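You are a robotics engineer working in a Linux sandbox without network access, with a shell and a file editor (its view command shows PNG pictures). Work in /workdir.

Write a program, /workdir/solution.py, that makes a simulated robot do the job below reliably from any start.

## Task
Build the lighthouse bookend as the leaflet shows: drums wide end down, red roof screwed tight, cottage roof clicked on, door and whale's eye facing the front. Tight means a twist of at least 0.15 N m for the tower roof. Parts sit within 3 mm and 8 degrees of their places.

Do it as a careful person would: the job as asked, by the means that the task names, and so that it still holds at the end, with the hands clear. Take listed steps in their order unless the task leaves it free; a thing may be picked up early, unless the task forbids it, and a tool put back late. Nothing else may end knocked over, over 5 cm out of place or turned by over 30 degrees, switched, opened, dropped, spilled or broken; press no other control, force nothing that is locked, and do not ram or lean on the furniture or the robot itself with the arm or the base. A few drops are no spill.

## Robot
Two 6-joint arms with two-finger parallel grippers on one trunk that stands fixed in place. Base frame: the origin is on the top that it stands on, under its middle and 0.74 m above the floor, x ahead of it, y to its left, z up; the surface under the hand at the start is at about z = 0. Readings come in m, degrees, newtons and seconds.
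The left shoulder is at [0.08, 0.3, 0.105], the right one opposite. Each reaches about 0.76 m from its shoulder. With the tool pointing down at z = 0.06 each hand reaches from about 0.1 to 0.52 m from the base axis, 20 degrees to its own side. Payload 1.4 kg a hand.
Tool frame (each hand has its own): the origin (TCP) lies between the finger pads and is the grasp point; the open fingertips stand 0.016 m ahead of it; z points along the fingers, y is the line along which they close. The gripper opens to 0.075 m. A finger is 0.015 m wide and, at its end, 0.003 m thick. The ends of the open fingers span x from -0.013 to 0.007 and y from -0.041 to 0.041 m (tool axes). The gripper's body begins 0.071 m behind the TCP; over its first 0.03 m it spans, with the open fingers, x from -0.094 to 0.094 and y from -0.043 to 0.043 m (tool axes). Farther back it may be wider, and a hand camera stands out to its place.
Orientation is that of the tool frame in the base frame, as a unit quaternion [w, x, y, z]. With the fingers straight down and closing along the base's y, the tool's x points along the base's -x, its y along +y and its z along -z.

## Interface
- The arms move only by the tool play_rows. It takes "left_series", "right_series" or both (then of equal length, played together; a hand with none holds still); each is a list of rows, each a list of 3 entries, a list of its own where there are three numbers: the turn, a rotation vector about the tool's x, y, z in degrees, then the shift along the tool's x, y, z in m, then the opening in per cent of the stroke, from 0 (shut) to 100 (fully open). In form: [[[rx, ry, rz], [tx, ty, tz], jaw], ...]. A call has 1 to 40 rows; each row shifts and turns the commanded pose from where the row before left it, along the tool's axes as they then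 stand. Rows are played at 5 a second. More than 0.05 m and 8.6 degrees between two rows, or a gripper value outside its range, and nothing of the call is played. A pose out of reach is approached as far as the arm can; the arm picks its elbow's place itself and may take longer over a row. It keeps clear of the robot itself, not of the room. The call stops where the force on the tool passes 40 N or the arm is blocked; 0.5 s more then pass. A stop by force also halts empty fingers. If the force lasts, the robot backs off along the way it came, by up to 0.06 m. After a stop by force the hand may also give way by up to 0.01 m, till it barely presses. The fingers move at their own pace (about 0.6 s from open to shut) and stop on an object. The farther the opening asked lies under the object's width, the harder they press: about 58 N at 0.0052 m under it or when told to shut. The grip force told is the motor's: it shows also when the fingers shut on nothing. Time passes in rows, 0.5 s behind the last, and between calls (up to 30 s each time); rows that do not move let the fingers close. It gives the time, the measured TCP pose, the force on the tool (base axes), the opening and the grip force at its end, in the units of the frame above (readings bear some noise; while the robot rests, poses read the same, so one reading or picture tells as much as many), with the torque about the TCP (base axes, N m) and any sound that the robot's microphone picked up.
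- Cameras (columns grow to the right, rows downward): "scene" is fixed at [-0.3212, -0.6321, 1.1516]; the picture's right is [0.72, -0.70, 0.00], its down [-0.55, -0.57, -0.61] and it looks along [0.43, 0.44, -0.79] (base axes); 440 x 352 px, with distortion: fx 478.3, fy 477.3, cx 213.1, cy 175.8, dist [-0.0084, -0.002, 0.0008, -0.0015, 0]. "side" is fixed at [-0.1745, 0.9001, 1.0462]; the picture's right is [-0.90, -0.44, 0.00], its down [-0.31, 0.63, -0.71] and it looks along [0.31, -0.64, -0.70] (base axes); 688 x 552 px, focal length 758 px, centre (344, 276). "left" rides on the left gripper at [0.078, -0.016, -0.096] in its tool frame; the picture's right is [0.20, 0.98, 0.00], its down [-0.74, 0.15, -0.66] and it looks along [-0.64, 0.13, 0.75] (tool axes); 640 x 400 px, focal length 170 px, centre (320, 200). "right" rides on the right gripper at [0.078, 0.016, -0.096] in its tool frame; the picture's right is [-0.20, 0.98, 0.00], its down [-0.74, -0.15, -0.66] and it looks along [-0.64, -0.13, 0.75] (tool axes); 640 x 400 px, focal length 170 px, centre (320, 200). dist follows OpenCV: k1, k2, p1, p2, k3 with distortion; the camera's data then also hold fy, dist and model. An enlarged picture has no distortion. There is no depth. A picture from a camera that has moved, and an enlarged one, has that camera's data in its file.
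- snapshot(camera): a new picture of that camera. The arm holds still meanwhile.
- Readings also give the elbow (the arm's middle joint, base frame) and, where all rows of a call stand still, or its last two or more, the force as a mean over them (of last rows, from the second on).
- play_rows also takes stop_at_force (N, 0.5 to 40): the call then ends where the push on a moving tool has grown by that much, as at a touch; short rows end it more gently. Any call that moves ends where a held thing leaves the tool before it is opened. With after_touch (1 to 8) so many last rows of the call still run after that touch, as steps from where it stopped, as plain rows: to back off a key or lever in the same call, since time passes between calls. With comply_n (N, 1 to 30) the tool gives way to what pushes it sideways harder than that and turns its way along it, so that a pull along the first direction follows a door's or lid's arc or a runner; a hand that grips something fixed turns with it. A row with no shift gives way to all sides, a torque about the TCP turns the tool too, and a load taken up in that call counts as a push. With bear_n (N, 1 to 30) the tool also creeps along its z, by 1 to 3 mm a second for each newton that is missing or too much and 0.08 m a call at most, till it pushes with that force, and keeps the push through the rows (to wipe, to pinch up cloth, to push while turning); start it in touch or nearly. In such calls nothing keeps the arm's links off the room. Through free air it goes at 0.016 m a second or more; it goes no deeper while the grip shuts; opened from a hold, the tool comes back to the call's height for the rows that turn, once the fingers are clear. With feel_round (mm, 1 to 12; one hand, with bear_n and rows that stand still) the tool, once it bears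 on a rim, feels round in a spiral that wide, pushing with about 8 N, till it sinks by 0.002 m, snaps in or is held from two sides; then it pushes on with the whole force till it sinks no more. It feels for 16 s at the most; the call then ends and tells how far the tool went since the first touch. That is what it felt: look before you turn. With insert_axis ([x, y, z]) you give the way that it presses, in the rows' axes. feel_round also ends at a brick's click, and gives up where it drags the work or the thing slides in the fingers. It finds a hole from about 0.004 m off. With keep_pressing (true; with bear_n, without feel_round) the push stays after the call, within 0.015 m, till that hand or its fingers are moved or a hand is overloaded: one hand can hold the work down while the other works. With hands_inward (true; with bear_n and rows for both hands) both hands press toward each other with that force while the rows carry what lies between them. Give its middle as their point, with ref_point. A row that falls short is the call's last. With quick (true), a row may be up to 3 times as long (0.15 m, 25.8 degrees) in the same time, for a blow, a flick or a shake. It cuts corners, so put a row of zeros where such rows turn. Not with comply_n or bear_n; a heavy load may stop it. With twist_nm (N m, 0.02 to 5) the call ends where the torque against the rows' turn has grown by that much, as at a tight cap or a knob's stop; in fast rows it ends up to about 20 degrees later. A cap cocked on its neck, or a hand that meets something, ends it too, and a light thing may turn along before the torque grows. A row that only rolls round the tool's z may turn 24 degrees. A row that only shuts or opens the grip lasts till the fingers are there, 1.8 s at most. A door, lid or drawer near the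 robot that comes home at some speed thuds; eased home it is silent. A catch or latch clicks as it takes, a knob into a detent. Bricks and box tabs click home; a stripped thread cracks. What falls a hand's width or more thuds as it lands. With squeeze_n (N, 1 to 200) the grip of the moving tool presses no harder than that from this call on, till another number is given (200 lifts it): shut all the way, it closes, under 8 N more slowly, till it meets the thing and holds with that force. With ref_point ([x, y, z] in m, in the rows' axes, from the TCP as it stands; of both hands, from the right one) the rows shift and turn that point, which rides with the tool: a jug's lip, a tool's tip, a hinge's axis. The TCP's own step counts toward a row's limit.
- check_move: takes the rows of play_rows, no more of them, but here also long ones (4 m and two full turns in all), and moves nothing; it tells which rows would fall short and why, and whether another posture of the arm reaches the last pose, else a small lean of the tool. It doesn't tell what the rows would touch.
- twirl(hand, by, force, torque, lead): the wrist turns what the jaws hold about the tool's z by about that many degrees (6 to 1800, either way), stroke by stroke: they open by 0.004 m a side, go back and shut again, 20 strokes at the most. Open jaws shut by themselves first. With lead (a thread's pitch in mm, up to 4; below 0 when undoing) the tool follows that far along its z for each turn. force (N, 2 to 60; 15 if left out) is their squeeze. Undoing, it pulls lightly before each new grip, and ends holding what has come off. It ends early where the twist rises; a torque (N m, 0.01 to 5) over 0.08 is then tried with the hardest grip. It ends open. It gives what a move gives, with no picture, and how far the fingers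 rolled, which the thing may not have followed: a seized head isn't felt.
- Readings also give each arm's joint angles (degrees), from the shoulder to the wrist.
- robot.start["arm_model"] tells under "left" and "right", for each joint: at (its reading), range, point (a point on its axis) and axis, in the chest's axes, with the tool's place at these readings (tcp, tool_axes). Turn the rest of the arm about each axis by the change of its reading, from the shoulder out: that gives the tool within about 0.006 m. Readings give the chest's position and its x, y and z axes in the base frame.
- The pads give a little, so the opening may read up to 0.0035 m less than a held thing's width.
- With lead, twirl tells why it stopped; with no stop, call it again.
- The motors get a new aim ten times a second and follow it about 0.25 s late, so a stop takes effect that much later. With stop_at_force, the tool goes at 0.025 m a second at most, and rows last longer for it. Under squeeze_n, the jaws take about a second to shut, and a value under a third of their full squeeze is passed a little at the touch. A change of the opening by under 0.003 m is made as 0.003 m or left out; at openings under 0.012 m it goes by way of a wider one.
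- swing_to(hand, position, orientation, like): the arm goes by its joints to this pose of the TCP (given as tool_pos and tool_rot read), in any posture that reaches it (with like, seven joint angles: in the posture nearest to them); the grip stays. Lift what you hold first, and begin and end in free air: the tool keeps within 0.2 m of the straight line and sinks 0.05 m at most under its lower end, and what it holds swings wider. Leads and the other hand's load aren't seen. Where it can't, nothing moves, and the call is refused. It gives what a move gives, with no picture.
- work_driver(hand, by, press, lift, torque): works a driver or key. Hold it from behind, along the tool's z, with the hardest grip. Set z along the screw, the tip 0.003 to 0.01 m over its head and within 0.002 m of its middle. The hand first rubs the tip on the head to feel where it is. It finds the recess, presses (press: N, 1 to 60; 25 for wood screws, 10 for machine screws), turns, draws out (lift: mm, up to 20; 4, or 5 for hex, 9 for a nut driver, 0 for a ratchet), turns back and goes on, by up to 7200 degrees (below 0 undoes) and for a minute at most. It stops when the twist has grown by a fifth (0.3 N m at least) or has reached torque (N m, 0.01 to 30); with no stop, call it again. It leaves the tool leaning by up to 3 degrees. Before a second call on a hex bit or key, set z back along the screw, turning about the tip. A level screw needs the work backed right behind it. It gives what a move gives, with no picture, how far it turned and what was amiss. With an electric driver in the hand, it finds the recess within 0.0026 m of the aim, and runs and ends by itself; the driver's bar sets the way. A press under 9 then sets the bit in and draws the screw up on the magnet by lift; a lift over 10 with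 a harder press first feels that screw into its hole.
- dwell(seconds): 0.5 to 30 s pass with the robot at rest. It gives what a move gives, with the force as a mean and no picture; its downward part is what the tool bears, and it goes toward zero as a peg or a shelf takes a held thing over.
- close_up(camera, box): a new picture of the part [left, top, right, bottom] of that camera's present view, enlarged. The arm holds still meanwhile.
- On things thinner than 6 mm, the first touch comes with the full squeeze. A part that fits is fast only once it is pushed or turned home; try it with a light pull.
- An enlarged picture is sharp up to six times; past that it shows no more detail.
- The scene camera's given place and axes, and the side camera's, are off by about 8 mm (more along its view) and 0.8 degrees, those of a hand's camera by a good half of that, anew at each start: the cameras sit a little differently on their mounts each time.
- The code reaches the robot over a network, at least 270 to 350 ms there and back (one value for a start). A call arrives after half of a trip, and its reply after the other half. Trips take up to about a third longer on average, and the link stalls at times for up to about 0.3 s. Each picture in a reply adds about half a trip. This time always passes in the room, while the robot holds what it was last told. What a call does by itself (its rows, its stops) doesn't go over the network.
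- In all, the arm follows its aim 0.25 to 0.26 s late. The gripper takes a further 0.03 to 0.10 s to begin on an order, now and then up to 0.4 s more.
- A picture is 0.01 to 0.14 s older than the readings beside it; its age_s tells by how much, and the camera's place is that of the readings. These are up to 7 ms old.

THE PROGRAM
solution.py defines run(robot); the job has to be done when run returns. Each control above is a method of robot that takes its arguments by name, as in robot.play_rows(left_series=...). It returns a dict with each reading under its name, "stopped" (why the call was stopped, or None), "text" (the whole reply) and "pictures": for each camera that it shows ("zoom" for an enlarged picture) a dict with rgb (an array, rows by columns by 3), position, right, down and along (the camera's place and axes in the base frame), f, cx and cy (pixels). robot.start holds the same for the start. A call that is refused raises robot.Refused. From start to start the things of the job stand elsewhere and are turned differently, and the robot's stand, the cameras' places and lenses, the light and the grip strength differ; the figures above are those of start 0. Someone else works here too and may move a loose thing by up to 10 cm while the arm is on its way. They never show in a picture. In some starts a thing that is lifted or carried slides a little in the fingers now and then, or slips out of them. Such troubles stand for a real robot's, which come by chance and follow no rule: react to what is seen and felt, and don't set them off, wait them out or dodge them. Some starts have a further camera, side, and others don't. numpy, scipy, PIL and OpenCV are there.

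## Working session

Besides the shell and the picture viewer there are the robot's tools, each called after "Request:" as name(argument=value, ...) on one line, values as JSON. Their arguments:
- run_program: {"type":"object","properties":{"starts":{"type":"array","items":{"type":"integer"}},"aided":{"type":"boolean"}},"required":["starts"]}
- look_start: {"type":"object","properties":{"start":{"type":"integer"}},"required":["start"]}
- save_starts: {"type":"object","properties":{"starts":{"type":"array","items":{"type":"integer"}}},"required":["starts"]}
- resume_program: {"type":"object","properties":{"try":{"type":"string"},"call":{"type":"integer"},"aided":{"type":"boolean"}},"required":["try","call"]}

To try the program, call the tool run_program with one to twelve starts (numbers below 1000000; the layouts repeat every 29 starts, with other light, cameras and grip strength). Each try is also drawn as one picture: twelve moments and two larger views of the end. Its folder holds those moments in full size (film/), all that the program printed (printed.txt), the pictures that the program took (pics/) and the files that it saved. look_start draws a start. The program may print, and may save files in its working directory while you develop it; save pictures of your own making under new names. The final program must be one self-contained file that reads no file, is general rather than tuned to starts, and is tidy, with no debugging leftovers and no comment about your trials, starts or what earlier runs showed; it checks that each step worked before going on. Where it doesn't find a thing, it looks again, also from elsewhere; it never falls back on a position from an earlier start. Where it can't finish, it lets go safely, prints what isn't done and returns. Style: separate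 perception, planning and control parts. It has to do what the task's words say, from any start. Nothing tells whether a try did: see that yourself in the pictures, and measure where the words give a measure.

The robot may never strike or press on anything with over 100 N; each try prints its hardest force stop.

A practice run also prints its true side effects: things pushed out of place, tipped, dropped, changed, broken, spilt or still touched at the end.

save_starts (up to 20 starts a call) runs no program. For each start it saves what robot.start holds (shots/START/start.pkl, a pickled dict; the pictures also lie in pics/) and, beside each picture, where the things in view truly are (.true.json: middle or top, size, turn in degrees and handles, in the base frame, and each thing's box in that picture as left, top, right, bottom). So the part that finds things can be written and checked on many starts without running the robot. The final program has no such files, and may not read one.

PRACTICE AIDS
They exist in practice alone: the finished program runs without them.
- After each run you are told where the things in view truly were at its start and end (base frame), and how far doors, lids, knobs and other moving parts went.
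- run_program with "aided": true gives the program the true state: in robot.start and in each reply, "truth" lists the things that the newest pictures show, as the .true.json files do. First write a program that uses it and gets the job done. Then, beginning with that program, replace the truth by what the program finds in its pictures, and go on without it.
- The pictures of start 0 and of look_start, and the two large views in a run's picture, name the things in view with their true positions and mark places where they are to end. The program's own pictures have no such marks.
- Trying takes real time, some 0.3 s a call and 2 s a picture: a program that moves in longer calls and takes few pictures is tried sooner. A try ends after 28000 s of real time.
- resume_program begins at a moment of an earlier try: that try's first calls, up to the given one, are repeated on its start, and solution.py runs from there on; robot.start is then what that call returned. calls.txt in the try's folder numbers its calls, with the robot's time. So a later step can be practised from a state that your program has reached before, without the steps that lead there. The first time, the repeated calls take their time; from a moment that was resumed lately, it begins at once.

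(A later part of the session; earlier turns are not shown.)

View /workdir/runs/056_start111/film.png

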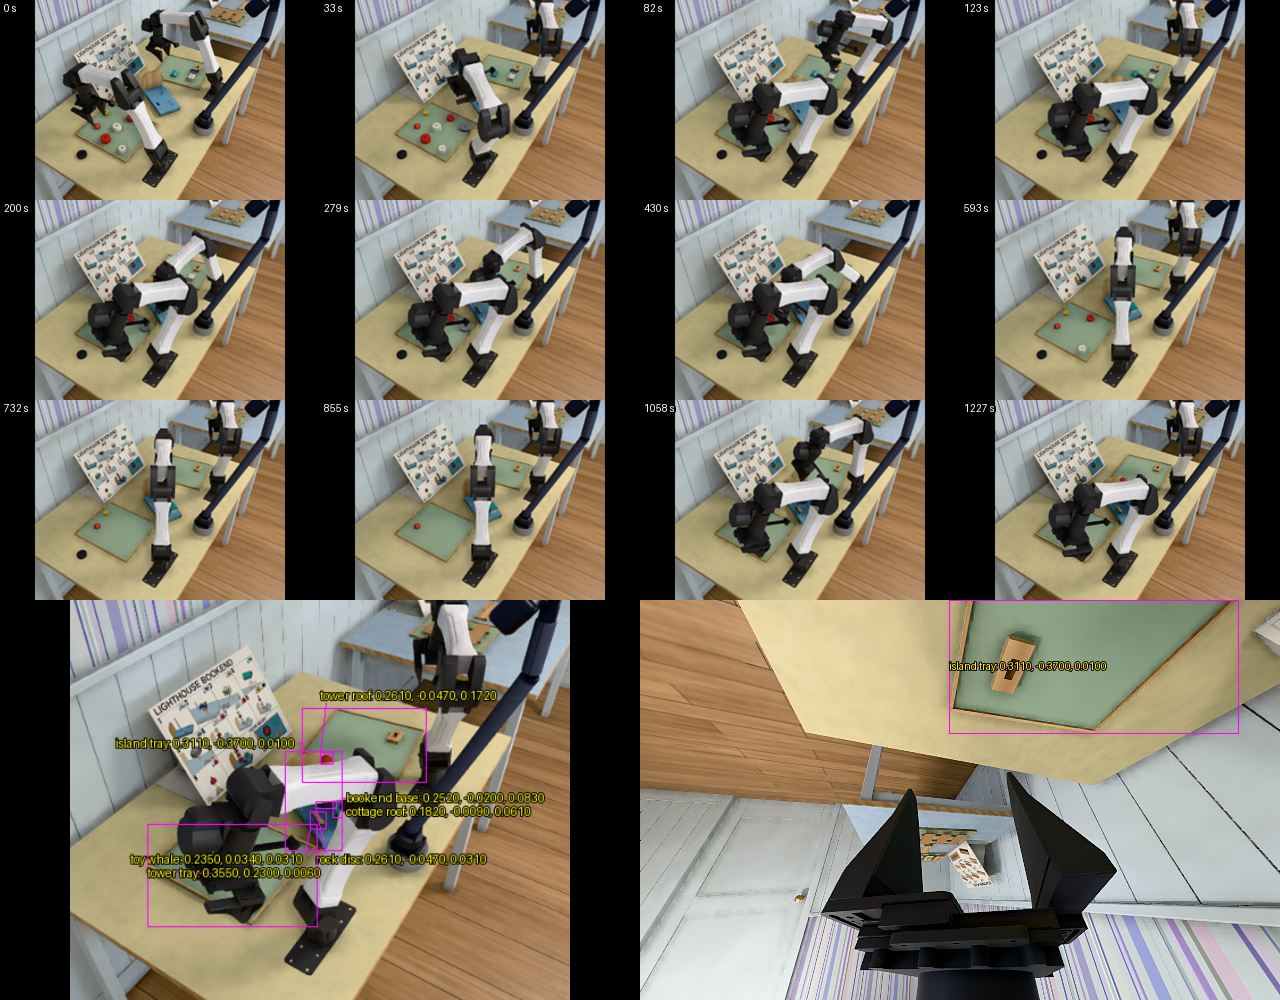

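```bash
cd /workdir && W=200 ./lg 056_start114 555 625; W=200 ./lg 056_start111 40 80
```

```text
 556 768.7 near small white drum 0.80 0.97 [0.0 0.0 0.0 deg | -0.0 0.0 0.0 mm]
 557 768.7 aim 0.88 [0.2 -0.1 0.0 deg | -0.8 0.5 64.3 mm] entry 60 T [0.276, 0.272, 0.18] -104.0
 560 778.0 near small white drum 0.80 0.96 [0.2 -0.4 -0.0 deg | 0.0 0.0 -0.0 mm]
 561 778.0 aim 0.89 [-0.0 0.2 0.0 deg | 0.7 0.1 53.8 mm] entry 60 T [0.274, 0.273, 0.17] -104.0
 567 786.5 near small white drum 0.73 0.99 [0.4 -0.8 -0.0 deg | 0.1 -0.0 -0.5 mm]
 567 786.5 SEAT small white drum 0.80 0.73 [0.4 -0.8 -0.0 deg | 0.1 -0.0 -0.5 mm] true [0.275, 0.273, 0.116] -104.0
 568 790.3 PICK gallery disc 0 left 25 8 0.08
 573 796.6 look gallery disc 0 0.38 True [1.1 1.0 0.0 deg | -0.9 -0.1 -1.8 mm] true [0.148, 0.711, 0.006] -87.0
 575 796.6 forms gallery disc 0.17 [0.41 0.22]
 575 796.6 HUNT gallery disc [0.15 0.71 0. ]
 578 802.7 survey left True None [ 0.08 -0.33 -0.6 0.44 0.38 -3.14] [-0.53 1.75 -4.16]
 580 802.7 forms gallery disc 0.19 [0.81 0.41]
 580 802.7 PICK gallery disc 0 left 25 11 0.17
 587 810.3 forms gallery disc 0.16 [0.55 0.21]
 587 810.3 look gallery disc 0 0.57 True [0.5 1.1 -0.0 deg | 0.7 -1.3 -0.1 mm] true [0.148, 0.711, 0.006] -87.0
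 589 810.3 forms gallery disc 0.16 [0.61 0.17]
 589 810.3 HUNT gallery disc [0.15 0.71 0. ]
 592 819.2 survey left True None [ 0.08 -0.33 -0.6 0.44 0.38 -3.14] [-0.53 1.75 -4.16]
 593 819.2 PICK gallery disc 0 left 20 6 0.43
 600 824.1 forms gallery disc 0.17 [0.8 0.44]
 600 824.1 look gallery disc 0 0.81 True [-0.3 0.2 -0.0 deg | 1.9 0.7 0.8 mm] true [0.148, 0.711, 0.006] -87.0
 606 829.3 forms gallery disc 0.15 [0.86 0.41]
 606 829.3 look gallery disc 0 0.86 True [-0.0 0.3 -0.0 deg | 0.1 0.1 -0.5 mm] true [0.148, 0.711, 0.006] -87.0
 610 837.8 at part 0.53 [0.2 -0.3 0.1 deg | -0.1 0.5 -0.1 mm] [-0.4 -1.8 -0.1]
 611 839.8 gripped 43.40 27.60 [0.2 -0.3 0.1 deg | 0.3 0.3 1.6 mm]
 614 842.0 near gallery disc 0.91 0.98 [0.2 0.6 -0.0 deg | -0.7 0.8 -0.6 mm]
 614 842.0 PUT 0.05
 618 849.5 near gallery disc 0.86 0.98 [-0.0 -0.1 0.0 deg | 0.0 -0.1 0.1 mm]
 619 849.5 aim 0.83 [0.2 -0.6 -0.0 deg | 1.8 -1.0 66.0 mm] entry 40 T [0.273, 0.274, 0.197] -177.0
 623 856.1 near gallery disc 0.85 0.97 [0.0 0.0 0.0 deg | -0.0 0.1 -0.0 mm]
 624 856.1 aim 0.89 [-0.0 -0.0 0.0 deg | 0.4 0.2 50.1 mm] entry 40 T [0.275, 0.273, 0.181] -177.0
 50 54.3 survey left True 0.93 [-0.07 0.05 0.16 2.21 0.33 -1.38] [ 9.34 0.57 -1.38]
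 58 63.4 survey left True None [-0.07 0.05 0.16 2.21 0.33 -1.38] [ 9.34 0.57 -1.38]
 70 76.4 base put anew [-0.8 -0.9 1.4 deg | 60.2 -30.4 2.8 mm]
 70 76.4 survey right True 0.96 [ 0. 0.1 0.1 0.37 -0.87 -0.44] [2.13 2.87 0.6 ]
 79 87.9 survey right True 0.92 [ 0. 0.08 0.09 0.54 -1.05 -0.52] [2.8 3.46 0.55]
```

```bash
cd /workdir && cat src/scene.py
```

```text
from calib import *
from log import *  # DEV
from scipy.ndimage import binary_fill_holes, binary_opening, distance_transform_edt, label

CELL = 0.005
GROUND = np.stack(np.meshgrid(np.arange(-0.02, 0.7, CELL), np.arange(-0.66, 0.86, CELL), indexing='ij'), -1)


def best_fit(fits):
    return max(fits, key=lambda fit: fit.quality, default=Fit(np.eye(4)))


def merit_of(fit):
    """How much a sighting is worth: near ones and sure ones count for more."""
    return fit.quality - 0.6 * np.linalg.norm(fit.T[:3, 3]) - 0.3 * (not fit.sure)


def polish(fit_from, starts, shift, turn, enough=0.85):
    """The best fit from these starts and, failing a good one, from poses round the best."""
    best = Fit(starts[0]) if starts else Fit(np.eye(4))
    for T in starts:
        if best.quality < enough:
            best = best_fit([best, fit_from(T)])
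    centre = best.T
    for k, angle in enumerate(np.array([0, 4, 2, 6, 1, 5, 3, 7]) * np.pi / 4):
        if shift and 0.25 < best.quality < enough:
            start = centre @ upright(shift * np.cos(angle), shift * np.sin(angle), 0, turn * (k % 3 - 1))
            best = best_fit([best, fit_from(start)])
    return best


def door_side(T, picture, others):
    """The cottage's pose or that pose turned half round, whichever has the door where the picture shows it.

    Gives None where the picture shows neither long wall well enough to tell."""
    facing = T if inv(T)[1, 3] < 0 else T @ pose(rot_z(np.pi))
    marks = apply(facing, [(x, -0.016, z) for x in (-0.013, -0.002, 0.002, 0.013) for z in (0.013, 0.017)])
    uv = picture.project(marks)
    shown = picture.inside(uv) & (cast_all(others, unit(marks))[0] > np.linalg.norm(marks, axis=1))
    if shown.sum() < 4 or unit(marks.mean(0)) @ facing[:3, 1] < 0.17:
        return None
    white = picture.likeness(uv[shown], 'white').mean()
    return facing if white < 0.3 else facing @ pose(rot_z(np.pi)) if white > 0.6 else None


class View:
    """What one hand's camera shows while the arm rests: the whole picture, and close-ups on demand."""

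    def __init__(self, robot, hand, gap, scene):
        self.robot, self.hand, self.scene = robot, hand, scene
        self.fingers, self.base = finger_shape(round(gap / MM)), None
        data = robot.snapshot(camera=hand)['pictures'][hand]
        if hand not in scene.tints:
            scene.tints[hand] = table_tint(data['rgb'][:240, :, :3].astype(np.float32))
        self.wide = self.picture(data)
        self.reading = camera_of(data) @ inv(scene.calibration.mounts[hand])
        record(self, gap)  # DEV

    def picture(self, data):
        return Picture(data['rgb'][..., :3], data['f'], [data['cx'] - 0.5, data['cy'] - 0.5], self.scene.tints[self.hand])

    @property
    def camera(self):
        return self.scene.calibration.camera(self.hand, self.reading)

    @property
    def tool(self):
        """The tool's pose in the camera."""
        return inv(self.scene.calibration.mount(self.hand))

    def shows(self, T, point, border=6):
        seen = apply(T, point)
        return bool(seen[2] > 0.03 and self.wide.inside(self.wide.project(seen), border))

    def zoom(self, seen, margin):
        """A close-up of these points (in the camera's axes) with a margin in metres round them."""
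        uv = np.clip(self.wide.project(seen), 0, self.wide.size)
        span = np.ptp(uv, axis=0) + 2 * margin * self.wide.f / max(np.median(seen[:, 2]), 0.05)
        size = np.rint(self.wide.size * np.clip((span / self.wide.size).max(), 1 / 6, 1))
        self.last = self.wide  # DEV
        if size[0] > 0.75 * self.wide.size[0]:
            return self.wide
        corner = np.clip(np.rint((uv.min(0) + uv.max(0) - size) / 2), 0, self.wide.size - size)
        box = [int(v) for v in (*corner, *(corner + size))]
        picture = self.picture(self.robot.close_up(camera=self.hand, box=box)['pictures']['zoom'])
        self.last = picture  # DEV
        return picture

    def own(self, but=()):
        """The fingers and what they hold, posed in the camera."""
        part, grasp = self.scene.held.get(self.hand, (None, None))
        return [(self.fingers, self.tool)] + ([(part.shape, self.tool @ grasp)] if part and part.whole not in but else [])

    def others(self, but=(), near=None):
        """The fingers and the known things, posed in the camera; with `near`, only parts that lie close to that place."""
        back, things = inv(self.camera), self.own(but)
        for part, T in self.scene.poses.items():
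            if part.whole not in but and (near is None or part is BASE or np.linalg.norm(T[:2, 3] - near[:2]) < 0.1):
                things.append((part.shape, back @ T))
        return things


class Ground:
    """Which cells of the table top were seen bare, and which showed something that is no part of the kit."""

    def __init__(self):
        self.votes = np.zeros((3, *GROUND.shape[:2]))

    def see(self, view):
        seen = apply(inv(view.camera), at_height(GROUND, 0.004))
        uv, far = view.wide.project(seen), np.linalg.norm(seen, axis=2)
        shown = view.wide.open_at(uv, view.wide.cover(view.others(), grow=3)) & (seen[..., 2] > 0.03)
        table, tray = (view.wide.likeness(uv[shown], name) for name in ('table', 'tray'))
        self.votes[:, shown] += np.array([table, tray, 1 - np.maximum(table, tray)]) * (0.2 / far[shown]) ** 5

    def was_bare(self, place):
        votes = self.votes[:, np.linalg.norm(GROUND - place[:2], axis=2) < 0.02]
        return votes[2].sum() <= 0.5 * votes.sum()

    def share(self, *kinds):
        return self.votes[list(kinds)].sum(0) / (self.votes.sum(0) + 1e-4)

    def trays(self):
        """The cells of the trays' floors, also under what stands on them."""
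        floors, count = label(binary_opening(self.share(1) > 0.5, iterations=2))
        mask = np.zeros(floors.shape, np.uint8)
        for k in range(1, count + 1):
            cells = np.argwhere(floors == k)[:, ::-1]
            if len(cells) * CELL ** 2 > 0.03:
                corners = cv2.boxPoints(cv2.minAreaRect(cells.astype(np.float32)))
                cv2.fillConvexPoly(mask, np.rint(corners).astype(np.int32), 1)
        return mask > 0

    def rims(self):
        """The cells just round the trays' floors."""
        outside = CELL * distance_transform_edt(~self.trays())
        return (outside > 0) & (outside < 0.008)

    def heights(self):
        """A guess at the height of the other things: narrow ones are low, wide ones rise like the leaflet."""
        taken = self.share(2) > 0.55
        depth = CELL * distance_transform_edt(binary_fill_holes(binary_opening(taken, iterations=4)) | taken)
        return np.where(taken | self.rims() | (depth > 0), np.clip(2.0 * (depth - 0.012) * (GROUND[..., 0] > 0.12), 0.014, 0.27), 0.0)

    def room(self):
        """For each cell, how far the bare, level ground reaches round it, and its height."""
        bare = (self.share(0, 1) > 0.5) & ~self.rims()
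        return CELL * distance_transform_edt(bare), TRAY_FLOOR * self.trays()


class Scene:
    """What is known of the table top, and the ways of finding it out."""

    def __init__(self, start):
        self.reply = start
        self.calibration = Calibration(start)
        self.ground = Ground()
        self.tints = {}
        self.poses = {}
        self.merit = {}
        self.sightings = {}
        self.unsure = set()
        self.lost_at = {}
        self.glimpses = []
        self.calibrated = set()
        self.held = {}
        self.seated = []
        self.clicked = False

    def set_base(self, T):
        self.poses[BASE] = T
        for part in self.seated:
            self.poses[part] = T @ part.seat

    def set_seated(self, part):
        self.forget(self.form(part))
        self.seated.append(part)
        self.set_base(self.poses[BASE])

    def set_place(self, part, T):
        self.forget(self.form(part.whole))
        self.poses[part] = upright(*T[:3, 3], yaw_of(T) if part.turns else 0.0)

    def form(self, part):
        """The way in which the part is known to rest; upright, where nothing is known."""
        return next((form for form in part.forms if form in self.poses), part)

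    def knows(self, part):
        return self.form(part) in self.poses and self.form(part) not in self.unsure

    def level(self, xy):
        """The height of the ground at these places: the cottage's top, the deck, or between the table and a tray's floor."""
        if BASE not in self.poses:
            return 0.004
        local = apply(inv(self.poses[BASE]), at_height(xy, 0.0))[..., :2]
        on_cottage = (np.abs(local - PEGS) < 0.012).all(-1) & (COTTAGE in self.seated)
        return np.select([on_cottage, (np.abs(local) < [0.112, 0.06]).all(-1)], [COTTAGE_ROOF.seat[2, 3], DECK], 0.004)

    def calibrate_fingers(self, view):
        """Finds where the camera sits on the hand from the fingers in its picture."""
        picture = view.zoom(apply(view.tool, [[0.006, -0.05, 0.016], [0.006, 0.05, 0.016], [0.006, 0, -0.035]]), 0.012)
        ahead = np.array([0, 0, 1.0])
        poses = [pose(None, ahead * d) @ view.tool for d in (-0.01, -0.005, 0, 0.005, 0.01)]
        fit = best_fit(fit_shape(view.fingers, view.tool, spread(*[0.004] * 3, *[0.006] * 3), [picture], 0.005, start=T)
                       for T in search(view.fingers, poses, picture, 0.016, ahead)[:3])
        return fit.found > 0.6 and self.calibration.see_fingers(view.hand, fit)

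    def candidates(self, part, view, cover):
        """Places on the table at which the picture has the part's colour with bare ground round it, best first."""
        picture, back = view.wide, inv(view.camera)
        places = at_height(GROUND[::2, ::2], DECK) if part is BASE else at_height(GROUND, self.level(GROUND) + part.height / 2)
        places = places.reshape(-1, 3)
        seen = apply(back, places)
        uv = picture.project(seen)
        keep = picture.open_at(uv, cover) & (seen[:, 2] > 0.03) & (np.linalg.norm(seen, axis=1) < 0.75)
        places = places[keep][picture.likeness(uv[keep], *part.colours) > 0.5]
        away = places - view.camera[:3, 3]
        circle = at_height(np.array([(np.cos(a), np.sin(a)) for a in np.arange(12) * np.pi / 6]), 0.0)
        inner, outer = {BASE: (0.035, 0.14), WHALE: (0.01, 0.05)}.get(part, (0.5 * part.radius, 1.3 * part.radius + 0.003))
        lean = at_height(away[:, :2] / -away[:, 2:] * min(part.height, 0.03) / 2, 0.0)
        stretch = (at_height(unit(away[:, :2]), 0.0) @ circle.T)[..., None] * lean[:, None]
        shares = []
        for ring, materials in ((places[:, None] + inner * circle, part.colours),
                                (places[:, None] + outer * circle + stretch, ['table', 'tray'] + ['sea'] * (part in self.lost_at))):
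            uv = picture.project(apply(back, ring))
            shares.append(np.where(picture.open_at(uv, cover), picture.likeness(uv, *materials), 0.45).mean(1))
        score, found = shares[0] ** 2 * (0.2 + 0.8 * shares[1]), []
        score[shares[1] < 0.58 * (part is WHALE)] = 0
        while len(found) < 3 and len(score) and score.max() > 0.3:
            found.append(places[score.argmax()])
            score[np.linalg.norm(places - found[-1], axis=1) < 1.2 * part.radius] = 0
        return found

    def fit_base(self, view, poses, reach, detail):
        """The best fit of the base, with what is built on it, within `reach` of these poses (in the camera)."""
        shape, rodless = built_shape(tuple(self.seated)), built_shape(tuple(self.seated), rod=False)
        others, doubt = view.others(but=[BASE, *self.seated]), self.calibration.doubt(view.hand, view.reading)
        if reach > 0.02:
            poses = search(shape, poses, view.wide, reach, inv(view.camera)[:3, 2], view.own())[:3]
        pictures = [view.zoom(apply(T, BASE.shape.points), 0.02) for T in poses[:1]]

        def fit_from(T):
            carry = adjoint(inv(T))
            covariance = carry @ doubt @ carry.T + spread(0, 0, 6 * reach, reach, reach, 0)
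            rough = fit_shape(rodless, T, covariance, pictures, min(reach, 0.016), others, finish=0.003).T
            return fit_shape(shape, T, covariance, pictures + detail, 0.003, others, start=rough)

        return polish(fit_from, poses, 0.009, 0.0, 0.78)

    def find_base(self, view, detail=()):
        """Looks for the base near its last place and, failing that, all over the picture. `detail` are close-ups."""
        back, calibration = inv(view.camera), self.calibration
        fit = Fit(np.eye(4))
        if BASE in self.poses:
            for reach in (0.008, 0.04):
                if fit.quality < 0.7:
                    fit = best_fit([fit, self.fit_base(view, [back @ self.poses[BASE]], reach, list(detail))])
        if fit.quality < 0.7:
            for place in self.candidates(BASE, view, view.wide.cover(view.own()))[:2]:
                poses = [back @ upright(*place[:2], 0, yaw) for yaw in np.arange(30) * np.pi / 15]
                fit = best_fit([fit, self.fit_base(view, poses, 0.07, [])])
        world = view.camera @ fit.T
        view.basefit = fit  # DEV
        if fit.quality < 0.62 or fit.count < 80 or world[2, 2] < 0.98 or abs(world[2, 3]) > 0.06:
            return None
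        if BASE not in self.poses or not calibration.see_base(view.hand, view.reading, fit):
            if fit.quality < 0.72:
                return None
            log('  base put anew', BASE in self.poses and mm(inv(self.poses[BASE]) @ world))  # DEV
            calibration.put_base(world)
            calibration.see_base(view.hand, view.reading, fit)
        sighting(view, BASE, fit)  # DEV
        self.calibrated.add(view.hand)
        view.base = fit.T
        self.set_base(calibration.base())
        for part in self.sightings:
            self.poses[part] = self.place_of(part)
        return fit

    def fit_part(self, part, view, place, reach, yaws=None):
        """Fits a part that rests in this form within `reach` of a place.

        The fit is not sure where the cottage's door can't be told, or where the whale, seen edge-on, may be any strip of wood."""
        back, others = inv(view.camera), view.others(but=[part.whole], near=place)
        if yaws is None or not part.turns:
            yaws = np.arange(24 // part.turns if part.turns else 1) * np.pi / 12
        poses = [back @ upright(*place, a) for a in yaws]
        picture = view.zoom(apply(poses[0], part.shape.points), reach + 0.005 * bool(part.turns))
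        covariance = spread(0.03, 0.03, 0.3 if part.turns else 0.001, 0.02, 0.02, 0.015)

        def fit_from(T):
            fit = fit_shape(part.shape, T, covariance, [picture], 0.005, others)
            world = view.camera @ fit.T
            standing = abs(world[2, 3] - self.level(world[:2, 3])) < 0.02 and world[2, 2] > 0.98
            return fit if standing else Fit(T)

        shapes = [part.shape, WHALE_IN_STAND] if part is WHALE else [part.shape]
        starts = [T for shape in shapes for T in search(shape, poses, picture, reach, back[:3, 2], others)[:3]]
        near = np.linalg.norm(poses[0][:3, 3]) < 0.25
        fit = polish(fit_from, starts, 0.005 * near, 0.12 * bool(part.turns))
        if part is WHALE and 0.3 < fit.quality < 0.92:
            fit = best_fit([fit, polish(fit_from, [fit.T @ upright(x, 0, 0, np.pi) for x in (0.005, -0.005, -0.012)], 0.0, 0.0)])
            fit.sure = fit.quality > 0.85 or abs(unit(fit.T[:3, 3]) @ fit.T[:3, 1]) > 0.22
        if part is COTTAGE and fit.quality:
            turned = door_side(fit.T, picture, others)
            fit = fit_shape(part.shape, fit.T if turned is None else turned, covariance, [picture], 0.001, others)
            fit.sure = turned is not None
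        keep('look ' + part.name, picture, [(part.shape, fit.T), (view.fingers, view.tool)]) if near else 0  # DEV
        fit.part, fit.quality = part, fit.quality * (1.0 if part is part.whole else 0.95)
        return fit

    def fit_forms(self, part, view, place, reach):
        """The best fit of a part near a place: upright or, if it may have fallen, in any of its forms."""
        fits = [self.fit_part(form, view, place, reach) for form in (part.forms if part in self.lost_at else [part])]
        if len(fits) > 1: log('  forms', part.name, np.linalg.norm(place - view.camera[:3, 3]), np.array([fit.quality for fit in fits]))  # DEV
        return best_fit(fits)

    def note(self, view, fit):
        """Takes a sighting as the part's place, in the old one's stead."""
        part, T, world = fit.part, fit.T, view.camera @ fit.T
        if self.form(part.whole) is not part:
            self.forget(self.form(part.whole))
        sighting(view, part, fit)  # DEV
        if part in self.poses and (part.turns == 2 or not fit.sure):
            change = inv(self.poses[part]) @ world
            T = T @ pose(rot_z(np.pi)) if change[0, 0] < 0 else T
            fit.sure |= part not in self.unsure and np.linalg.norm(change[:2, 3]) < 0.03 and abs(change[0, 0]) > 0.95
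        self.unsure = self.unsure - {part} if fit.sure else self.unsure | {part}
        self.sightings[part], self.merit[part] = (view.hand, view.reading, T), merit_of(fit)
        self.poses[part] = self.place_of(part)

    def offer(self, view, fit):
        """Notes a sighting unless a better one is known for that part or for that spot."""
        if fit.quality < 0.5:
            return
        fit.sure &= fit.quality > 0.62
        known, place = self.form(fit.part.whole), (view.camera @ fit.T)[:2, 3]
        rivals = [other for other in self.sightings if other is not known and np.linalg.norm(self.poses[other][:2, 3] - place) < 0.02]
        if all(self.merit.get(other, -1) < merit_of(fit) for other in [known, *rivals]):
            for other in rivals:
                self.forget(other)
            self.note(view, fit)

    def place_of(self, part):
        """Where a sighting puts the part. From afar its size tells the distance less well than the table's plane."""
        hand, reading, T = self.sightings[part]
        camera = self.calibration.camera(hand, reading)
        eye, middle = camera[:3, 3], apply(camera @ T, part.middle)
        if np.linalg.norm(T[:3, 3]) > 0.25:
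            middle = eye + (middle - eye) * (eye[2] - self.level(middle[:2]) - part.middle[2]) / (eye[2] - middle[2])
        return upright(*(middle - part.middle), yaw_of(camera @ T) if part.turns else 0.0)

    def forget(self, part):
        for record in (self.poses, self.merit, self.sightings):
            record.pop(part, None)

    def lose(self, part, place):
        """Notes that a part is missing from about this place. Till it is in a hand again, it may have fallen."""
        self.forget(part)
        self.lost_at[part.whole] = place

    def find_again(self, part, view, reach):
        """Looks closely for a part where it was last seen. Tells whether it is there, in this form."""
        P = self.poses[part]
        fit = self.fit_part(part, view, P[:3, 3], reach, yaw_of(P) + np.array([0, -0.25, 0.25]))
        if (fit.quality < 0.75 and part.turns) or part.whole in self.lost_at:
            fit = best_fit([fit, self.fit_forms(part.whole, view, P[:3, 3], reach)])
        log('  look', part.name, part.whole.forms.index(fit.part), fit.quality, fit.sure, mm(inv(P) @ view.camera @ fit.T), tru(part.name))  # DEV
        if fit.quality > 0.6:
            self.note(view, fit)
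        return fit.quality > 0.6 and fit.part is part

    def fit_near(self, part, view, T):
        """Fits a part that lies about at T in the camera, or has slid from there. Gives the fit and the close-up."""
        picture, others = view.zoom(apply(T, part.shape.points), 0.014), view.others(but=[part.whole])
        covariance = spread(0.08, 0.08, 0.08 if part.turns else 0.001, 0.005, 0.005, 0.005)
        fits = [fit_shape(part.shape, T, covariance, [picture], reach, others) for reach in (0.001, 0.004)]
        for wide in (1, 2):
            if max(fit.match for fit in fits) < (0.92 if wide == 1 else 0.55):
                steps, pinch = wide * np.arange(-12, 13), T[:3, :3].T @ view.tool[:3, 1]
                shifts = np.array([(x, 0, z) for x in steps for z in steps]) * 0.00075 @ view.tool[:3, :3].T
                poses = [T @ pose(None, part.middle) @ pose(rot(0.04 * step * pinch)) @ pose(None, -part.middle) for step in steps[5:-5]]
                fits += [fit_shape(part.shape, start, covariance, [picture], 0.001 * wide, others)
                         for start in comb(part.shape, poses, shifts, picture, others)[:4]]
        fit = max(fits, key=lambda fit: fit.match - 3 * pose_gap(T, fit.T))
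        keep('near ' + part.name, picture, [(part.shape, fit.T), (view.fingers, view.tool)])  # DEV
        log('  near', part.name, fit.match, fit.colour, mm(inv(T) @ fit.T))  # DEV
        return fit, picture

    def off_seat(self, part, view):
        """How far a part that should be on its seat is off it, or None where this view doesn't show it there."""
        if view.base is None:
            self.find_base(view)
        if view.base is None or not view.shows(view.base @ part.seat, part.middle):
            log('  SEAT not shown', part.name, view.basefit.quality)  # DEV
            return None
        seat = view.base @ part.seat
        fit, picture = self.fit_near(part, view, seat)
        turned = door_side(fit.T, picture, view.others(but=[part])) if part is COTTAGE else None
        log('  SEAT', part.name, view.basefit.quality, fit.quality, mm(inv(seat) @ fit.T), tru(part.name))  # DEV
        return inv(seat) @ (fit.T if turned is None else turned) if fit.quality > 0.55 else None

    def see_held(self, view):
        """Measures how the part lies in the fingers. Gives the close-up, or None where it doesn't show the part."""
        part, grasp = self.held[view.hand]
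        fit, picture = self.fit_near(part, view, view.tool @ grasp)
        if fit.match < 0.5:
            return None
        self.held[view.hand] = (part, inv(view.tool) @ fit.T)
        return picture

    def see_offered(self, view, P, gap):
        """Finds the part that the other hand holds out, about at pose P and with this gap. Gives its pose, or None."""
        form, grasp = self.held[OTHER[view.hand]]
        part, T = form.whole, inv(view.camera) @ P
        picture, giver = view.zoom(apply(T, part.shape.points), 0.022), inv(grasp @ form.frame)
        covariance = spread(0.05, 0.05, 0.05 if part.turns else 0.001, 0.01, 0.01, 0.01)
        both = Shape(part.shape.solids + [solid.placed(giver) for solid in finger_shape(round(gap / MM)).solids])

        def fit_from(start):
            start = fit_shape(both, T, covariance, [picture], 0.005, view.own(), start=start).T
            return fit_shape(part.shape, T, covariance, [picture], 0.002, view.own() + [(finger_shape(round(gap / MM)), start @ giver)], start)

        fit = polish(fit_from, [T] + search(both, [T], picture, 0.018, unit(T[:3, 3]), view.own()), 0.005, 0.0)
        keep('offered ' + part.name, picture, [(both, fit.T), (view.fingers, view.tool)])  # DEV
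        log('  offered', part.name, fit.match, fit.colour, mm(inv(T) @ fit.T))  # DEV
        return view.camera @ fit.T if fit.match > 0.5 else None

    def find_parts(self, view, parts):
        """Looks for these parts all over the picture; for those that may have fallen, on the deck too."""
        loose = [part for part in PARTS if part not in self.seated]
        covers = [view.wide.cover(view.others(but=loose + [BASE] * deck)) for deck in (False, True)]
        for part in parts:
            if part in self.unsure and part in self.poses and view.shows(inv(view.camera) @ self.poses[part], part.middle):
                fit = self.fit_part(part, view, self.poses[part][:3, 3], 0.015)
                if fit.sure and fit.quality > 0.6:
                    self.note(view, fit)
            for place in self.candidates(part, view, covers[part in self.lost_at]):
                far = np.linalg.norm(place - view.camera[:3, 3])
                taken = [other for other, T in self.poses.items()
                         if np.linalg.norm(T[:2, 3] - place[:2]) < 0.02 and self.merit.get(other, 0) > 0.45]
                if not taken and self.merit.get(self.form(part), -1) < 0.8 - 0.6 * far:
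                    reach = 0.03 if part is WHALE or part in self.lost_at else 0.015
                    self.offer(view, self.fit_forms(part, view, place - part.middle, reach))
                    if far < 0.45 and self.ground.was_bare(place):
                        self.glimpses.append((part, place - part.middle))

    def trace_of(self, part):
        """Where the part's colour has shown most often on ground that was bare, or None."""
        places = np.reshape([place for which, place in self.glimpses if which is part], (-1, 3))
        near = np.linalg.norm(places[:, None] - places, axis=2) < 0.025
        return places[near[near.sum(1).argmax()]].mean(0) if near.sum(1).max(initial=0) > 1 else None
```

```bash
cd /workdir && cat src/plan.py
```

```text
from scene import *
from collections import namedtuple
from heapq import heappop, heappush
from itertools import product
from operator import itemgetter
from scipy.spatial import cKDTree

STEPS = 24
STEP = 2 * np.pi / STEPS
LEANS = np.radians(np.arange(-35, 41, 5))
PAD = np.array([0, 0, 0.010])
TRAVEL = np.radians([0, -25, 10, 84, 0, 0])
PARKED = {'left': TRAVEL + [1.05, 0, 0, 0, 0, 0], 'right': TRAVEL - [1.05, 0, 0, 0, 0, 0]}
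RESTING = {hand: chain(other, PARKED[other])[0][:2] for hand, other in (HANDS, HANDS[::-1])}
OPEN, LIFT, HOVER, STAND_OFF = 0.075, 0.05, 0.025, 0.07

Grasp = namedtuple('Grasp', 'hand lean step')
Leg = namedtuple('Leg', 'cost grasp goal')


def grip_pose(part, lean, step):
    """The tool's pose in the part's frame, with the pads on the part's axis."""
    R = tool_rot(step * STEP, lean)
    drop = -((finger_shape(0).points - PAD) @ R[2]).min()
    return pose(R, (part.tips + drop) * UP - R @ PAD)


def opening(part, step):
    return min(OPEN, part.width(step * STEP) + 0.019)


def threading_height(part):
    """How far above its seat a part is clear of what it is to go on or in."""
    if part in (*RINGS, TOWER_ROOF):
        return ROD_TOP - part.seat[2, 3]
    return {WHALE: 0.012, COTTAGE: 0.011, COTTAGE_ROOF: 0.0065}[part]


def release_height(part, T):
    """How far above its seat a part is let go, which the tool at T would seat: the rod must stay short of the palm."""
    return max(0.0, ROD_TOP - T[2, 3] - 0.054 / max(-T[2, 2], 0.5)) if part in RINGS else 0.0


class Body:
    """Convex solids, for distances to points."""

    def __init__(self, solids):
        self.solids = solids
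        self.planes = np.vstack([solid.planes for solid in solids]).astype(np.float32)
        self.firsts = np.cumsum([0] + [len(solid.planes) for solid in solids[:-1]])
        self.points = np.vstack([solid.points for solid in solids])
        self.low, self.high = self.points.min(0) - 0.04, self.points.max(0) + 0.04

    def distance(self, T, points):
        """The least distance of the points from the body at pose T, up to 0.04 m."""
        local = (points - T[:3, 3]) @ T[:3, :3]
        local = local[((local > self.low) & (local < self.high)).all(1)].astype(np.float32)
        if not len(local):
            return 0.04
        heights = self.planes[:, :3] @ local.T + self.planes[:, 3:]
        return min(0.04, min(part.max(0).min() for part in np.split(heights, self.firsts[1:])))


@lru_cache(maxsize=None)
def finger_body(gap_mm):
    return Body(finger_shape(gap_mm).solids)


@lru_cache(maxsize=None)
def hand_body(hand):
    """What lies behind the fingers: the palm, the motor, and the camera on its stalk."""
    y = -0.018 if hand == 'left' else 0.018
    stalk = [(x, b + dy, z + dz) for x, b, z in ((-0.017, 0, -0.124), (0.085, y, -0.105))
             for dy in (-0.005, 0.005) for dz in (-0.005, 0.005)]
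    return Body([box((-0.096, 0.007), (-0.043, 0.043), (-0.095, -0.064), 'black'), Solid(stalk, 'black'),
                 lathe([(0.032, -0.23), (0.032, -0.09)], 'black', (-0.044, 0), 8),
                 box((0.072, 0.098), (y - 0.014, y + 0.014), (-0.119, -0.091), 'black')])


@lru_cache(maxsize=None)
def part_body(part):
    return Body([Solid(part.shape.points, 'plain', edges=False) if part.turns
                 else lathe([(part.radius, 0), (part.radius, part.height)], 'plain', sides=12)])


def surface(solids, spacing):
    """Points all over these solids' surfaces."""
    points = []
    for solid in solids:
        low, high = solid.points.min(0), solid.points.max(0)
        if (high - low).min() > 0.001:
            grid = np.meshgrid(*[np.linspace(a, b, int((b - a) / spacing) + 2) for a, b in zip(low, high)])
            grid = np.stack(grid, -1).reshape(-1, 3)
            heights = grid @ solid.planes[:, :3].T + solid.planes[:, 3]
            height, face = heights.max(1), heights.argmax(1)
            points.append((grid - height[:, None] * solid.planes[face, :3])[np.abs(height) < spacing / 2])
    return np.vstack(points)


@lru_cache(maxsize=None)
def skin(part):
    """Points all over a part. The rod, which is easily caught, counts as thicker."""
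    sleeve = lathe([(0.009, 0.08), (0.009, ROD_TOP + 0.005)], 'plain', ROD, 12)
    return surface(part.shape.solids + [sleeve] * (part is BASE), 0.006)


@lru_cache(maxsize=None)
def hand_skin(hand, gap_mm):
    fingers = finger_shape(gap_mm)
    return np.vstack([fingers.points, surface(fingers.solids, 0.007), surface(hand_body(hand).solids, 0.014)])


def segment_distance(points, a, b):
    run = np.subtract(b, a)
    offset = points - a
    return np.linalg.norm(offset - np.clip(offset @ run / (run @ run), 0, 1)[:, None] * run, axis=1).min(initial=1.0)


class Space:
    """What a hand has to keep clear of: the known things but the given ones, the ground and the robot itself."""

    def __init__(self, scene, but=()):
        self.errors = {hand: scene.calibration.errors(hand) for hand in HANDS}
        heights = scene.ground.heights()
        cells = at_height(GROUND, heights)
        self.rims = cells[(heights > 0) & (heights < 0.015)]
        self.things = np.vstack([cells[::2, ::2][heights[::2, ::2] >= 0.015],
                                 *[apply(T, skin(part)) for part, T in scene.poses.items() if part not in but]])

    def around(self, place, radius=0.3):
        near = copy(self)
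        near.things, near.rims = (points[np.linalg.norm(points[:, :2] - place[:2], axis=1) < radius]
                                  for points in (self.things, self.rims))
        return near

    def strain(self, hand, q):
        """A cost for joints near their limits and for a hand near the robot itself; inf where the arm can't go."""
        if margin(q) < 0.04:
            return np.inf
        offsets, shift, _ = self.errors[hand]
        read = ik(hand, moved(fk(hand, q - sag(q) - offsets), -shift))
        slack, bend = min(margin(q), margin(read)), min(q[2], read[2])
        if slack < 0.04 or bend < -1.15:
            return np.inf
        (shoulder, elbow, _, _), T = chain(hand, q)
        points = apply(T, np.vstack([hand_body(hand).points, finger_body(66).points]))
        own = min(*[segment_distance(points, root * [1, 1, 0], root + 0.02 * UP) - 0.068 for root in ROOT.values()],
                  segment_distance(points, shoulder, elbow) - 0.055, segment_distance(points, [0, 0, 0], UP) - 0.078,
                  segment_distance(points, *RESTING[hand]) - 0.07)
        if own < -0.012:
            return np.inf
        return crowding(slack, 0.2) + 2.5 * crowding(own, 0.035) + max(0, -0.75 - bend) * 2

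    def clearance(self, hand, T, gap, held=None):
        """The room round the fingers with what they hold, and the room round the rest of the hand."""
        ahead = finger_body(round(gap / MM)).distance(T, self.things)
        if held:
            ahead = min(ahead, part_body(held[0]).distance(T @ held[1], self.things))
        return ahead, min(hand_body(hand).distance(T, self.things), apply(T, hand_body(hand).points)[:, 2].min() - TRAY_FLOOR)

    def wrist_room(self, hand, q):
        """The room round the wrist and round the motor that stands out from it."""
        (_, _, forearm, wrist), _ = chain(hand, q)
        motor = wrist + rot_z(q[0]) @ rot_y(q[1:4].sum()) @ UP * 0.072
        tall = self.things[self.things[:, 2] > min(forearm[2], wrist[2], motor[2]) - 0.085]
        return min(segment_distance(tall, wrist, end) for end in (forearm, motor)) - 0.043

    def room(self, hand, q, gap, held=None):
        """The least room round the hand, what it holds, and the wrist."""
        return min(*self.clearance(hand, fk(hand, q), gap, held), self.wrist_room(hand, q))

    def cost(self, hand, T, gap, rise):
        """A cost for working with the hand at this pose and up to `rise` above it."""
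        cost = 0.0
        for height in (rise, 0.0):
            cost = max(cost, self.strain(hand, ik(hand, raised(T, height))))
            if cost == np.inf:
                return cost
        ahead, behind = np.min([self.clearance(hand, raised(T, height), gap) for height in (0.0, rise / 2, rise)], 0)
        behind = min(behind, self.wrist_room(hand, ik(hand, T)))
        if min(ahead, behind) < 0.001:
            return np.inf
        for height, weight, enough in ((0.0, 3.5, 0.01), (0.007, 2.5, 0.004)):
            rims = min(body.distance(raised(T, height), self.rims) for body in (finger_body(round(gap / MM)), hand_body(hand)))
            cost += weight * crowding(max(0.0, rims), enough)
            if rims > 0.004:
                break
        return cost + 3 * crowding(ahead, 0.018) + 4 * crowding(behind, 0.026)


def crowding(room, enough):
    return max(0.0, 1 - room / enough) ** 2


def posture_cost(hand, T):
    """Prefers a slight lean, with the hand in line with its arm."""
    turn = np.arctan2(*(T[:2, 3] - ROOT[hand][:2])[::-1]) - yaw_of(T) + np.pi
    return 0.6 * (-T[2, 0] - 0.2) ** 2 + 0.08 * (1 - np.cos(turn))


class Planner:
    """Chooses how each part is taken, carried and set down."""

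    def __init__(self, scene):
        self.scene = scene
        self.failed, self.barred = [], []

    def space_at(self, part, P, on_base):
        """The things round a part at pose P. On the rod, the rod and the tower belong to the work."""
        if not on_base or part.turns:
            space = Space(self.scene, but=[part]).around(P[:3, 3])
            space.things = space.things[on_base | (space.things[:, 2] > self.scene.level(P[:2, 3]) + 0.001)]
            return space
        space = Space(self.scene, but=[part, BASE, *RINGS]).around(P[:3, 3])
        space.things = np.vstack([space.things, apply(self.scene.poses[BASE], skin(BASE)[skin(BASE)[:, 0] < -0.09])])
        return space

    def cost(self, space, hand, part, T, gap, on_base):
        """The cost of taking or setting down a part with the tool at T."""
        low = release_height(part, T) if on_base else 0.0
        top = threading_height(part) + HOVER if on_base else LIFT
        return space.cost(hand, raised(T, low), gap - 0.008 * on_base, top - low) + posture_cost(hand, T) + self.repeats(hand, T)

    def repeats(self, hand, T):
        """A cost for trying again what has failed; inf for a pose that the robot has refused."""
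        if any(who == hand and pose_gap(B, T) < 0.012 for who, B in self.barred):
            return np.inf
        return sum(repetition(F, T) for who, F in self.failed if who == hand)

    def costs(self, part, P, on_base, any_way=False):
        """For a part at pose P, the cost of each hand, lean and heading."""
        table, space = np.full((len(HANDS), len(LEANS), STEPS), np.inf), self.space_at(part, P, on_base)
        for h, l, step in np.ndindex(table.shape):
            if HANDS[h] in self.scene.calibrated and (any_way or part.width(step * STEP)):
                gap = opening(part, 0 if any_way else step)
                table[h, l, step] = self.cost(space, HANDS[h], part, P @ grip_pose(part, LEANS[l], step), gap, on_base)
        return table

    def best_turn(self, hand, P, gap, on_base, any_way=False):
        """The cheapest way round to set the held part down at P: its cost and the part's pose."""
        part, grasp = self.scene.held[hand]
        space = self.space_at(part, P, on_base)
        goals = [P @ pose(rot_z(step * STEP)) for step in (range(STEPS) if any_way else part.symmetry(STEPS))]
        return min(((self.cost(space, hand, part, goal @ inv(grasp), gap, on_base), goal) for goal in goals), key=itemgetter(0))

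    def spots(self, part):
        """Free places, well apart and within reach, where a part may be set down on its way."""
        room, level = self.scene.ground.room()
        taken = np.vstack([apply(T, skin(other))[::7, :2] for other, T in self.scene.poses.items() if other is not part])
        room = np.minimum(room, cKDTree(taken).query(GROUND)[0])
        reach = np.array([np.linalg.norm(GROUND - ROOT[hand][:2], axis=2) for hand in HANDS])
        found = []
        for badness in (np.abs(reach - 0.33).max(0), np.abs(reach[0] - 0.33), np.abs(reach[1] - 0.33)):
            score = np.where((room > part.radius + 0.022) & (GROUND[..., 0] > 0.13), np.minimum(room, 0.07) - 0.25 * badness, -1)
            for _ in range(3):
                for spot in found:
                    score[np.linalg.norm(GROUND - spot[:2], axis=2) < 0.07] = -1
                cell = np.unravel_index(score.argmax(), score.shape)
                if score[cell] > -1:
                    found.append(np.array([*GROUND[cell], level[cell]]))
        return found

    def seat(self, part):
        return self.scene.poses[BASE] @ part.seat

    def next_leg(self, part):
        """The best way to take the part now, and where to: its seat, or a spot from which the seat can be reached."""
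        P, seat = self.scene.poses[part], self.seat(part)
        take, put = self.costs(part, P, False), self.costs(part, seat, True)
        best = best_leg(take, put, seat, part.symmetry(STEPS))
        if best.cost > 2.0:
            ways = np.array([0.0 if part.width(step * STEP) else np.inf for step in range(STEPS)])
            for spot in self.spots(part):
                stop = self.costs(part, pose(None, spot), False, any_way=True)
                for turn in range(STEPS if part.turns else 1):
                    there = np.roll(stop, -turn, 2) + ways
                    first = best_leg(take, there, upright(*spot, turn * STEP), part.symmetry(STEPS))
                    cost = first.cost + best_leg(there, put, seat, part.symmetry(STEPS)).cost + 1.2
                    if cost < best.cost:
                        best = first._replace(cost=cost)
        return best if best.cost < np.inf else None

    def first_grip(self, form):
        """The best way to take a fallen part so that the other hand can then take it the right way up, or None."""
        take, best = self.costs(form, self.scene.poses[form], False), Leg(np.inf, None, None)
        for h, l, step in zip(*np.unravel_index(take.argsort(None), take.shape)):
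            if take[h, l, step] + 0.1 < best.cost:
                grasp = Grasp(HANDS[h], LEANS[l], int(step))
                for cost, _ in second_grips(grasp.hand, form, inv(grip_pose(form, *grasp[1:])), form.width(step * STEP))[:1]:
                    best = min(best, Leg(take[h, l, step] + cost, grasp, None), key=itemgetter(0))
        return best if best.cost < np.inf else None

    def rough_leg(self, place):
        """The best way to pinch whatever lies at this place, and a free spot to lay it on; or None."""
        take, goals = self.costs(LUMP, pose(None, place), False), [pose(None, spot) for spot in self.spots(LUMP)]
        legs = [best_leg(take, self.costs(LUMP, goal, False), goal, range(STEPS)) for goal in goals]
        return min((leg for leg in legs if leg.cost < np.inf), key=itemgetter(0), default=None)

    def meeting(self, giver, gap):
        """The best way to hand over a fallen part: its cost, the giver's pose and the other hand's grasp."""
        (form, grasp), space, side = self.scene.held[giver], Space(self.scene), np.sign(ROOT[giver][1])
        places = [spot + height * UP for spot in self.spots(form)[:2] for height in (0.15, 0.24)] + [np.array([0.33, 0, 0.3])]
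        turns = [tool_rot(-side * heading, lean) @ rot_z(roll)
                 for heading, lean, roll in np.radians(list(product((50, 90), (0, 30, 60, 90), range(0, 360, 30))))]

        def cost_of(hand, T):
            postures = [ik(hand, backed(T, back)) for back in (0.0, STAND_OFF)]
            cost = max(space.strain(hand, q) for q in postures)
            return cost + 8 * crowding(min(space.room(hand, q, OPEN) for q in postures), 0.04) if cost < 1 else np.inf

        best = (np.inf, None, None)
        for (cost, second), place in product(second_grips(giver, form, grasp, gap)[:6], places):
            reach = grasp @ form.frame @ grip_pose(form.whole, *second[1:])
            for T in (pose(R, place) for R in turns):
                total = cost + 2 * place[2] + 3 * crowding(side * (T @ reach - T)[1, 2], 1.2) + self.repeats(giver, T)
                for hand, goal in ((second.hand, T @ reach), (giver, T)):
                    total += cost_of(hand, goal) if total < best[0] else 0.0
                best = min(best, (total, T, second), key=itemgetter(0))
        return best

    def resting_place(self, hand, gap):
        """Where to set down a held part that cannot be put on its seat with this grip, or None."""
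        part, _ = self.scene.held[hand]
        options = [self.best_turn(hand, pose(None, spot), gap, False, any_way=True) for spot in self.spots(part)]
        cost, goal = min(options, key=itemgetter(0), default=(np.inf, None))
        return goal if cost < np.inf else None

    def overlook(self, hand, q):
        """A posture on the way to q in which the hand is still higher than all on the table."""
        for share in np.linspace(0, 1, 11):
            if apply(fk(hand, drawn(q, share)), [PAD, *hand_body(hand).points])[:, 2].min() > ROD_TOP + 0.045:
                break
        return drawn(q, share)

    def vantages(self, place):
        """Hands and postures that show a place from near by and from several sides, the easiest first."""
        space, found = Space(self.scene), []
        for hand, step in product(self.scene.calibrated, range(0, STEPS, 3)):
            poses = [pose(tool_rot(step * STEP, lean), place + rot_z(step * STEP) @ [0.02, 0, height])
                     for lean in (0.0, 0.25, 0.5) for height in (0.1, 0.19)]
            found.append(min(((space.cost(hand, T, OPEN, 0.01) + posture_cost(hand, T) + T[2, 3], hand, ik(hand, T))
                              for T in poses), key=itemgetter(0)))
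        return [(hand, q) for cost, hand, q in sorted(found, key=itemgetter(0)) if cost < 1.0]

    def stroke(self, P):
        """The best hand and lean for screwing the roof at P, with the widest sweep of headings that it can make."""
        table = self.costs(TOWER_ROOF, P, True)
        options = []
        for h, l, first in np.ndindex(table.shape):
            for count in range(4, 11):
                worst = table[h, l, np.arange(first, first + count + 1) % STEPS].max()
                options.append((worst + 6 / count, Grasp(HANDS[h], LEANS[l], first + count), count * STEP))
        return min(options, key=itemgetter(0))

    def routes(self, hand, start, goal, gap, obstacles):
        """Clear ways from one posture to another, more or less drawn up towards the travel posture; the best first."""
        space, held = Space(self.scene), self.scene.held.get(hand)
        space.things = np.vstack([space.things, obstacles])

        def room(q):
            return space.room(hand, q, gap, held)

        def lifted(q, height):
            higher = ik(hand, raised(fk(hand, q), height))
            return higher if margin(higher) > 0.1 else lifted(q, height - 0.01) if height > 0.015 else q

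        def exits(q):
            low, high = lifted(q, 0.04), lifted(q, 0.11)
            detours = [high + change for change in ([0.3, 0, 0, 0, 0, 0], [-0.3, 0, 0, 0, 0, 0], [0, -0.12, -0.2, 0, 0, 0])]
            return [[q], *[[q, low, drawn(low, share)] for share in (0.0, 0.5, 1.0)], [q, low, high, drawn(high, 0.7)],
                    *[[q, low, high, aside, drawn(aside, 1.0)] for aside in detours]]

        def risk(route):
            cost, along, total = 0.0, 0.0, route_length(route)
            for a, b in zip(route, route[1:]):
                length = route_length([a, b])
                for share in np.linspace(0, 1, int(length / 0.015) + 2)[1:]:
                    here, q = along + share * length, a + share * (b - a)
                    needed, there = min(0.03, ends[0] + 0.15 * here, ends[1] + 0.15 * (total - here)) - 0.002, room(q)
                    if there < min(0.0, needed - 0.008):
                        return np.inf
                    cost += 220 * max(0.0, needed - there) + 2 * (space.strain(hand, q) == np.inf)
                along += length
            return cost

        ends, routes = (room(start), room(goal)), [out + back[::-1] for out in exits(start) for back in exits(goal)]
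        queue = sorted((route_length(route), k, False) for k, route in enumerate(routes))
        while queue and queue[0][0] < np.inf:
            cost, k, weighed = heappop(queue)
            if weighed:
                yield routes[k][1:]
            else:
                heappush(queue, (cost + risk(routes[k]), k, True))


def second_grips(giver, form, grasp, gap):
    """How the other hand may take a fallen part the right way up out of these fingers: costs and grasps, the best first."""
    part, taker, wide, found = form.whole, OTHER[giver], hand_skin(giver, round(gap / MM) + 11), []
    things = apply(inv(grasp @ form.frame), np.vstack([hand_skin(giver, round(gap / MM)), wide, wide - [0, 0, 0.025]]))
    for lean, step in product(LEANS[1::2], range(0, STEPS, 2)):
        if part.width(step * STEP):
            grip, gaps = grip_pose(part, lean, step), (part.width(step * STEP), opening(part, step))
            bodies, room = [*[finger_body(round(gap / MM)) for gap in gaps], hand_body(taker)], np.full(3, 0.04)
            for back in (0.0, 0.025):
                if room.min() > 0.001:
                    room = np.minimum(room, [body.distance(backed(grip, back), things) for body in bodies])
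            if room.min() > 0.001:
                cost = 5 * crowding(room[:2].min(), 0.012) + 5 * crowding(room[2], 0.03) + (lean - 0.2) ** 2
                found.append((cost, Grasp(taker, lean, step)))
    return sorted(found)


def survey_postures(hand, turns):
    """Travel postures for these azimuths and rolls of the left arm (degrees), mirrored for the right one."""
    return [TRAVEL + np.radians([azimuth, 0, 0, 0, 0, roll]) * (1 if hand == 'left' else -1) for azimuth, roll in turns]


def drawn(q, share):
    """A posture drawn up by this share towards the travel posture."""
    return q + share * (TRAVEL - q) * [0, 1, 1, 1, 1, 0]


def repetition(A, B):
    """A cost for trying the tool's pose B after A has failed: for being the same pose, and for the same finger places."""
    tips = np.linalg.norm(apply(inv(A) @ B, PAD) - PAD) + 0.03 * np.linalg.norm(np.cross(A[:3, 1], B[:3, 1]))
    return 1.5 * np.exp(-(pose_gap(A, B) / 0.018) ** 2) + 1.5 * np.exp(-(tips / 0.012) ** 2)


def route_length(route):
    return float(np.linalg.norm(np.diff(route, axis=0) * [0.35, 0.35, 0.3, 0.2, 0.2, 0.1], axis=1).sum())


def best_leg(take, put, goal, shifts):
    """The cheapest pair of taking and putting with one hand and lean; `shifts` are the part's equivalent turns."""
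    total = np.array([take + np.roll(put, -shift, 2) for shift in shifts])
    s, h, l, step = np.unravel_index(total.argmin(), total.shape)
    return Leg(total.min(), Grasp(HANDS[h], LEANS[l], int(step)), goal @ pose(rot_z(shifts[s] * STEP)))
```

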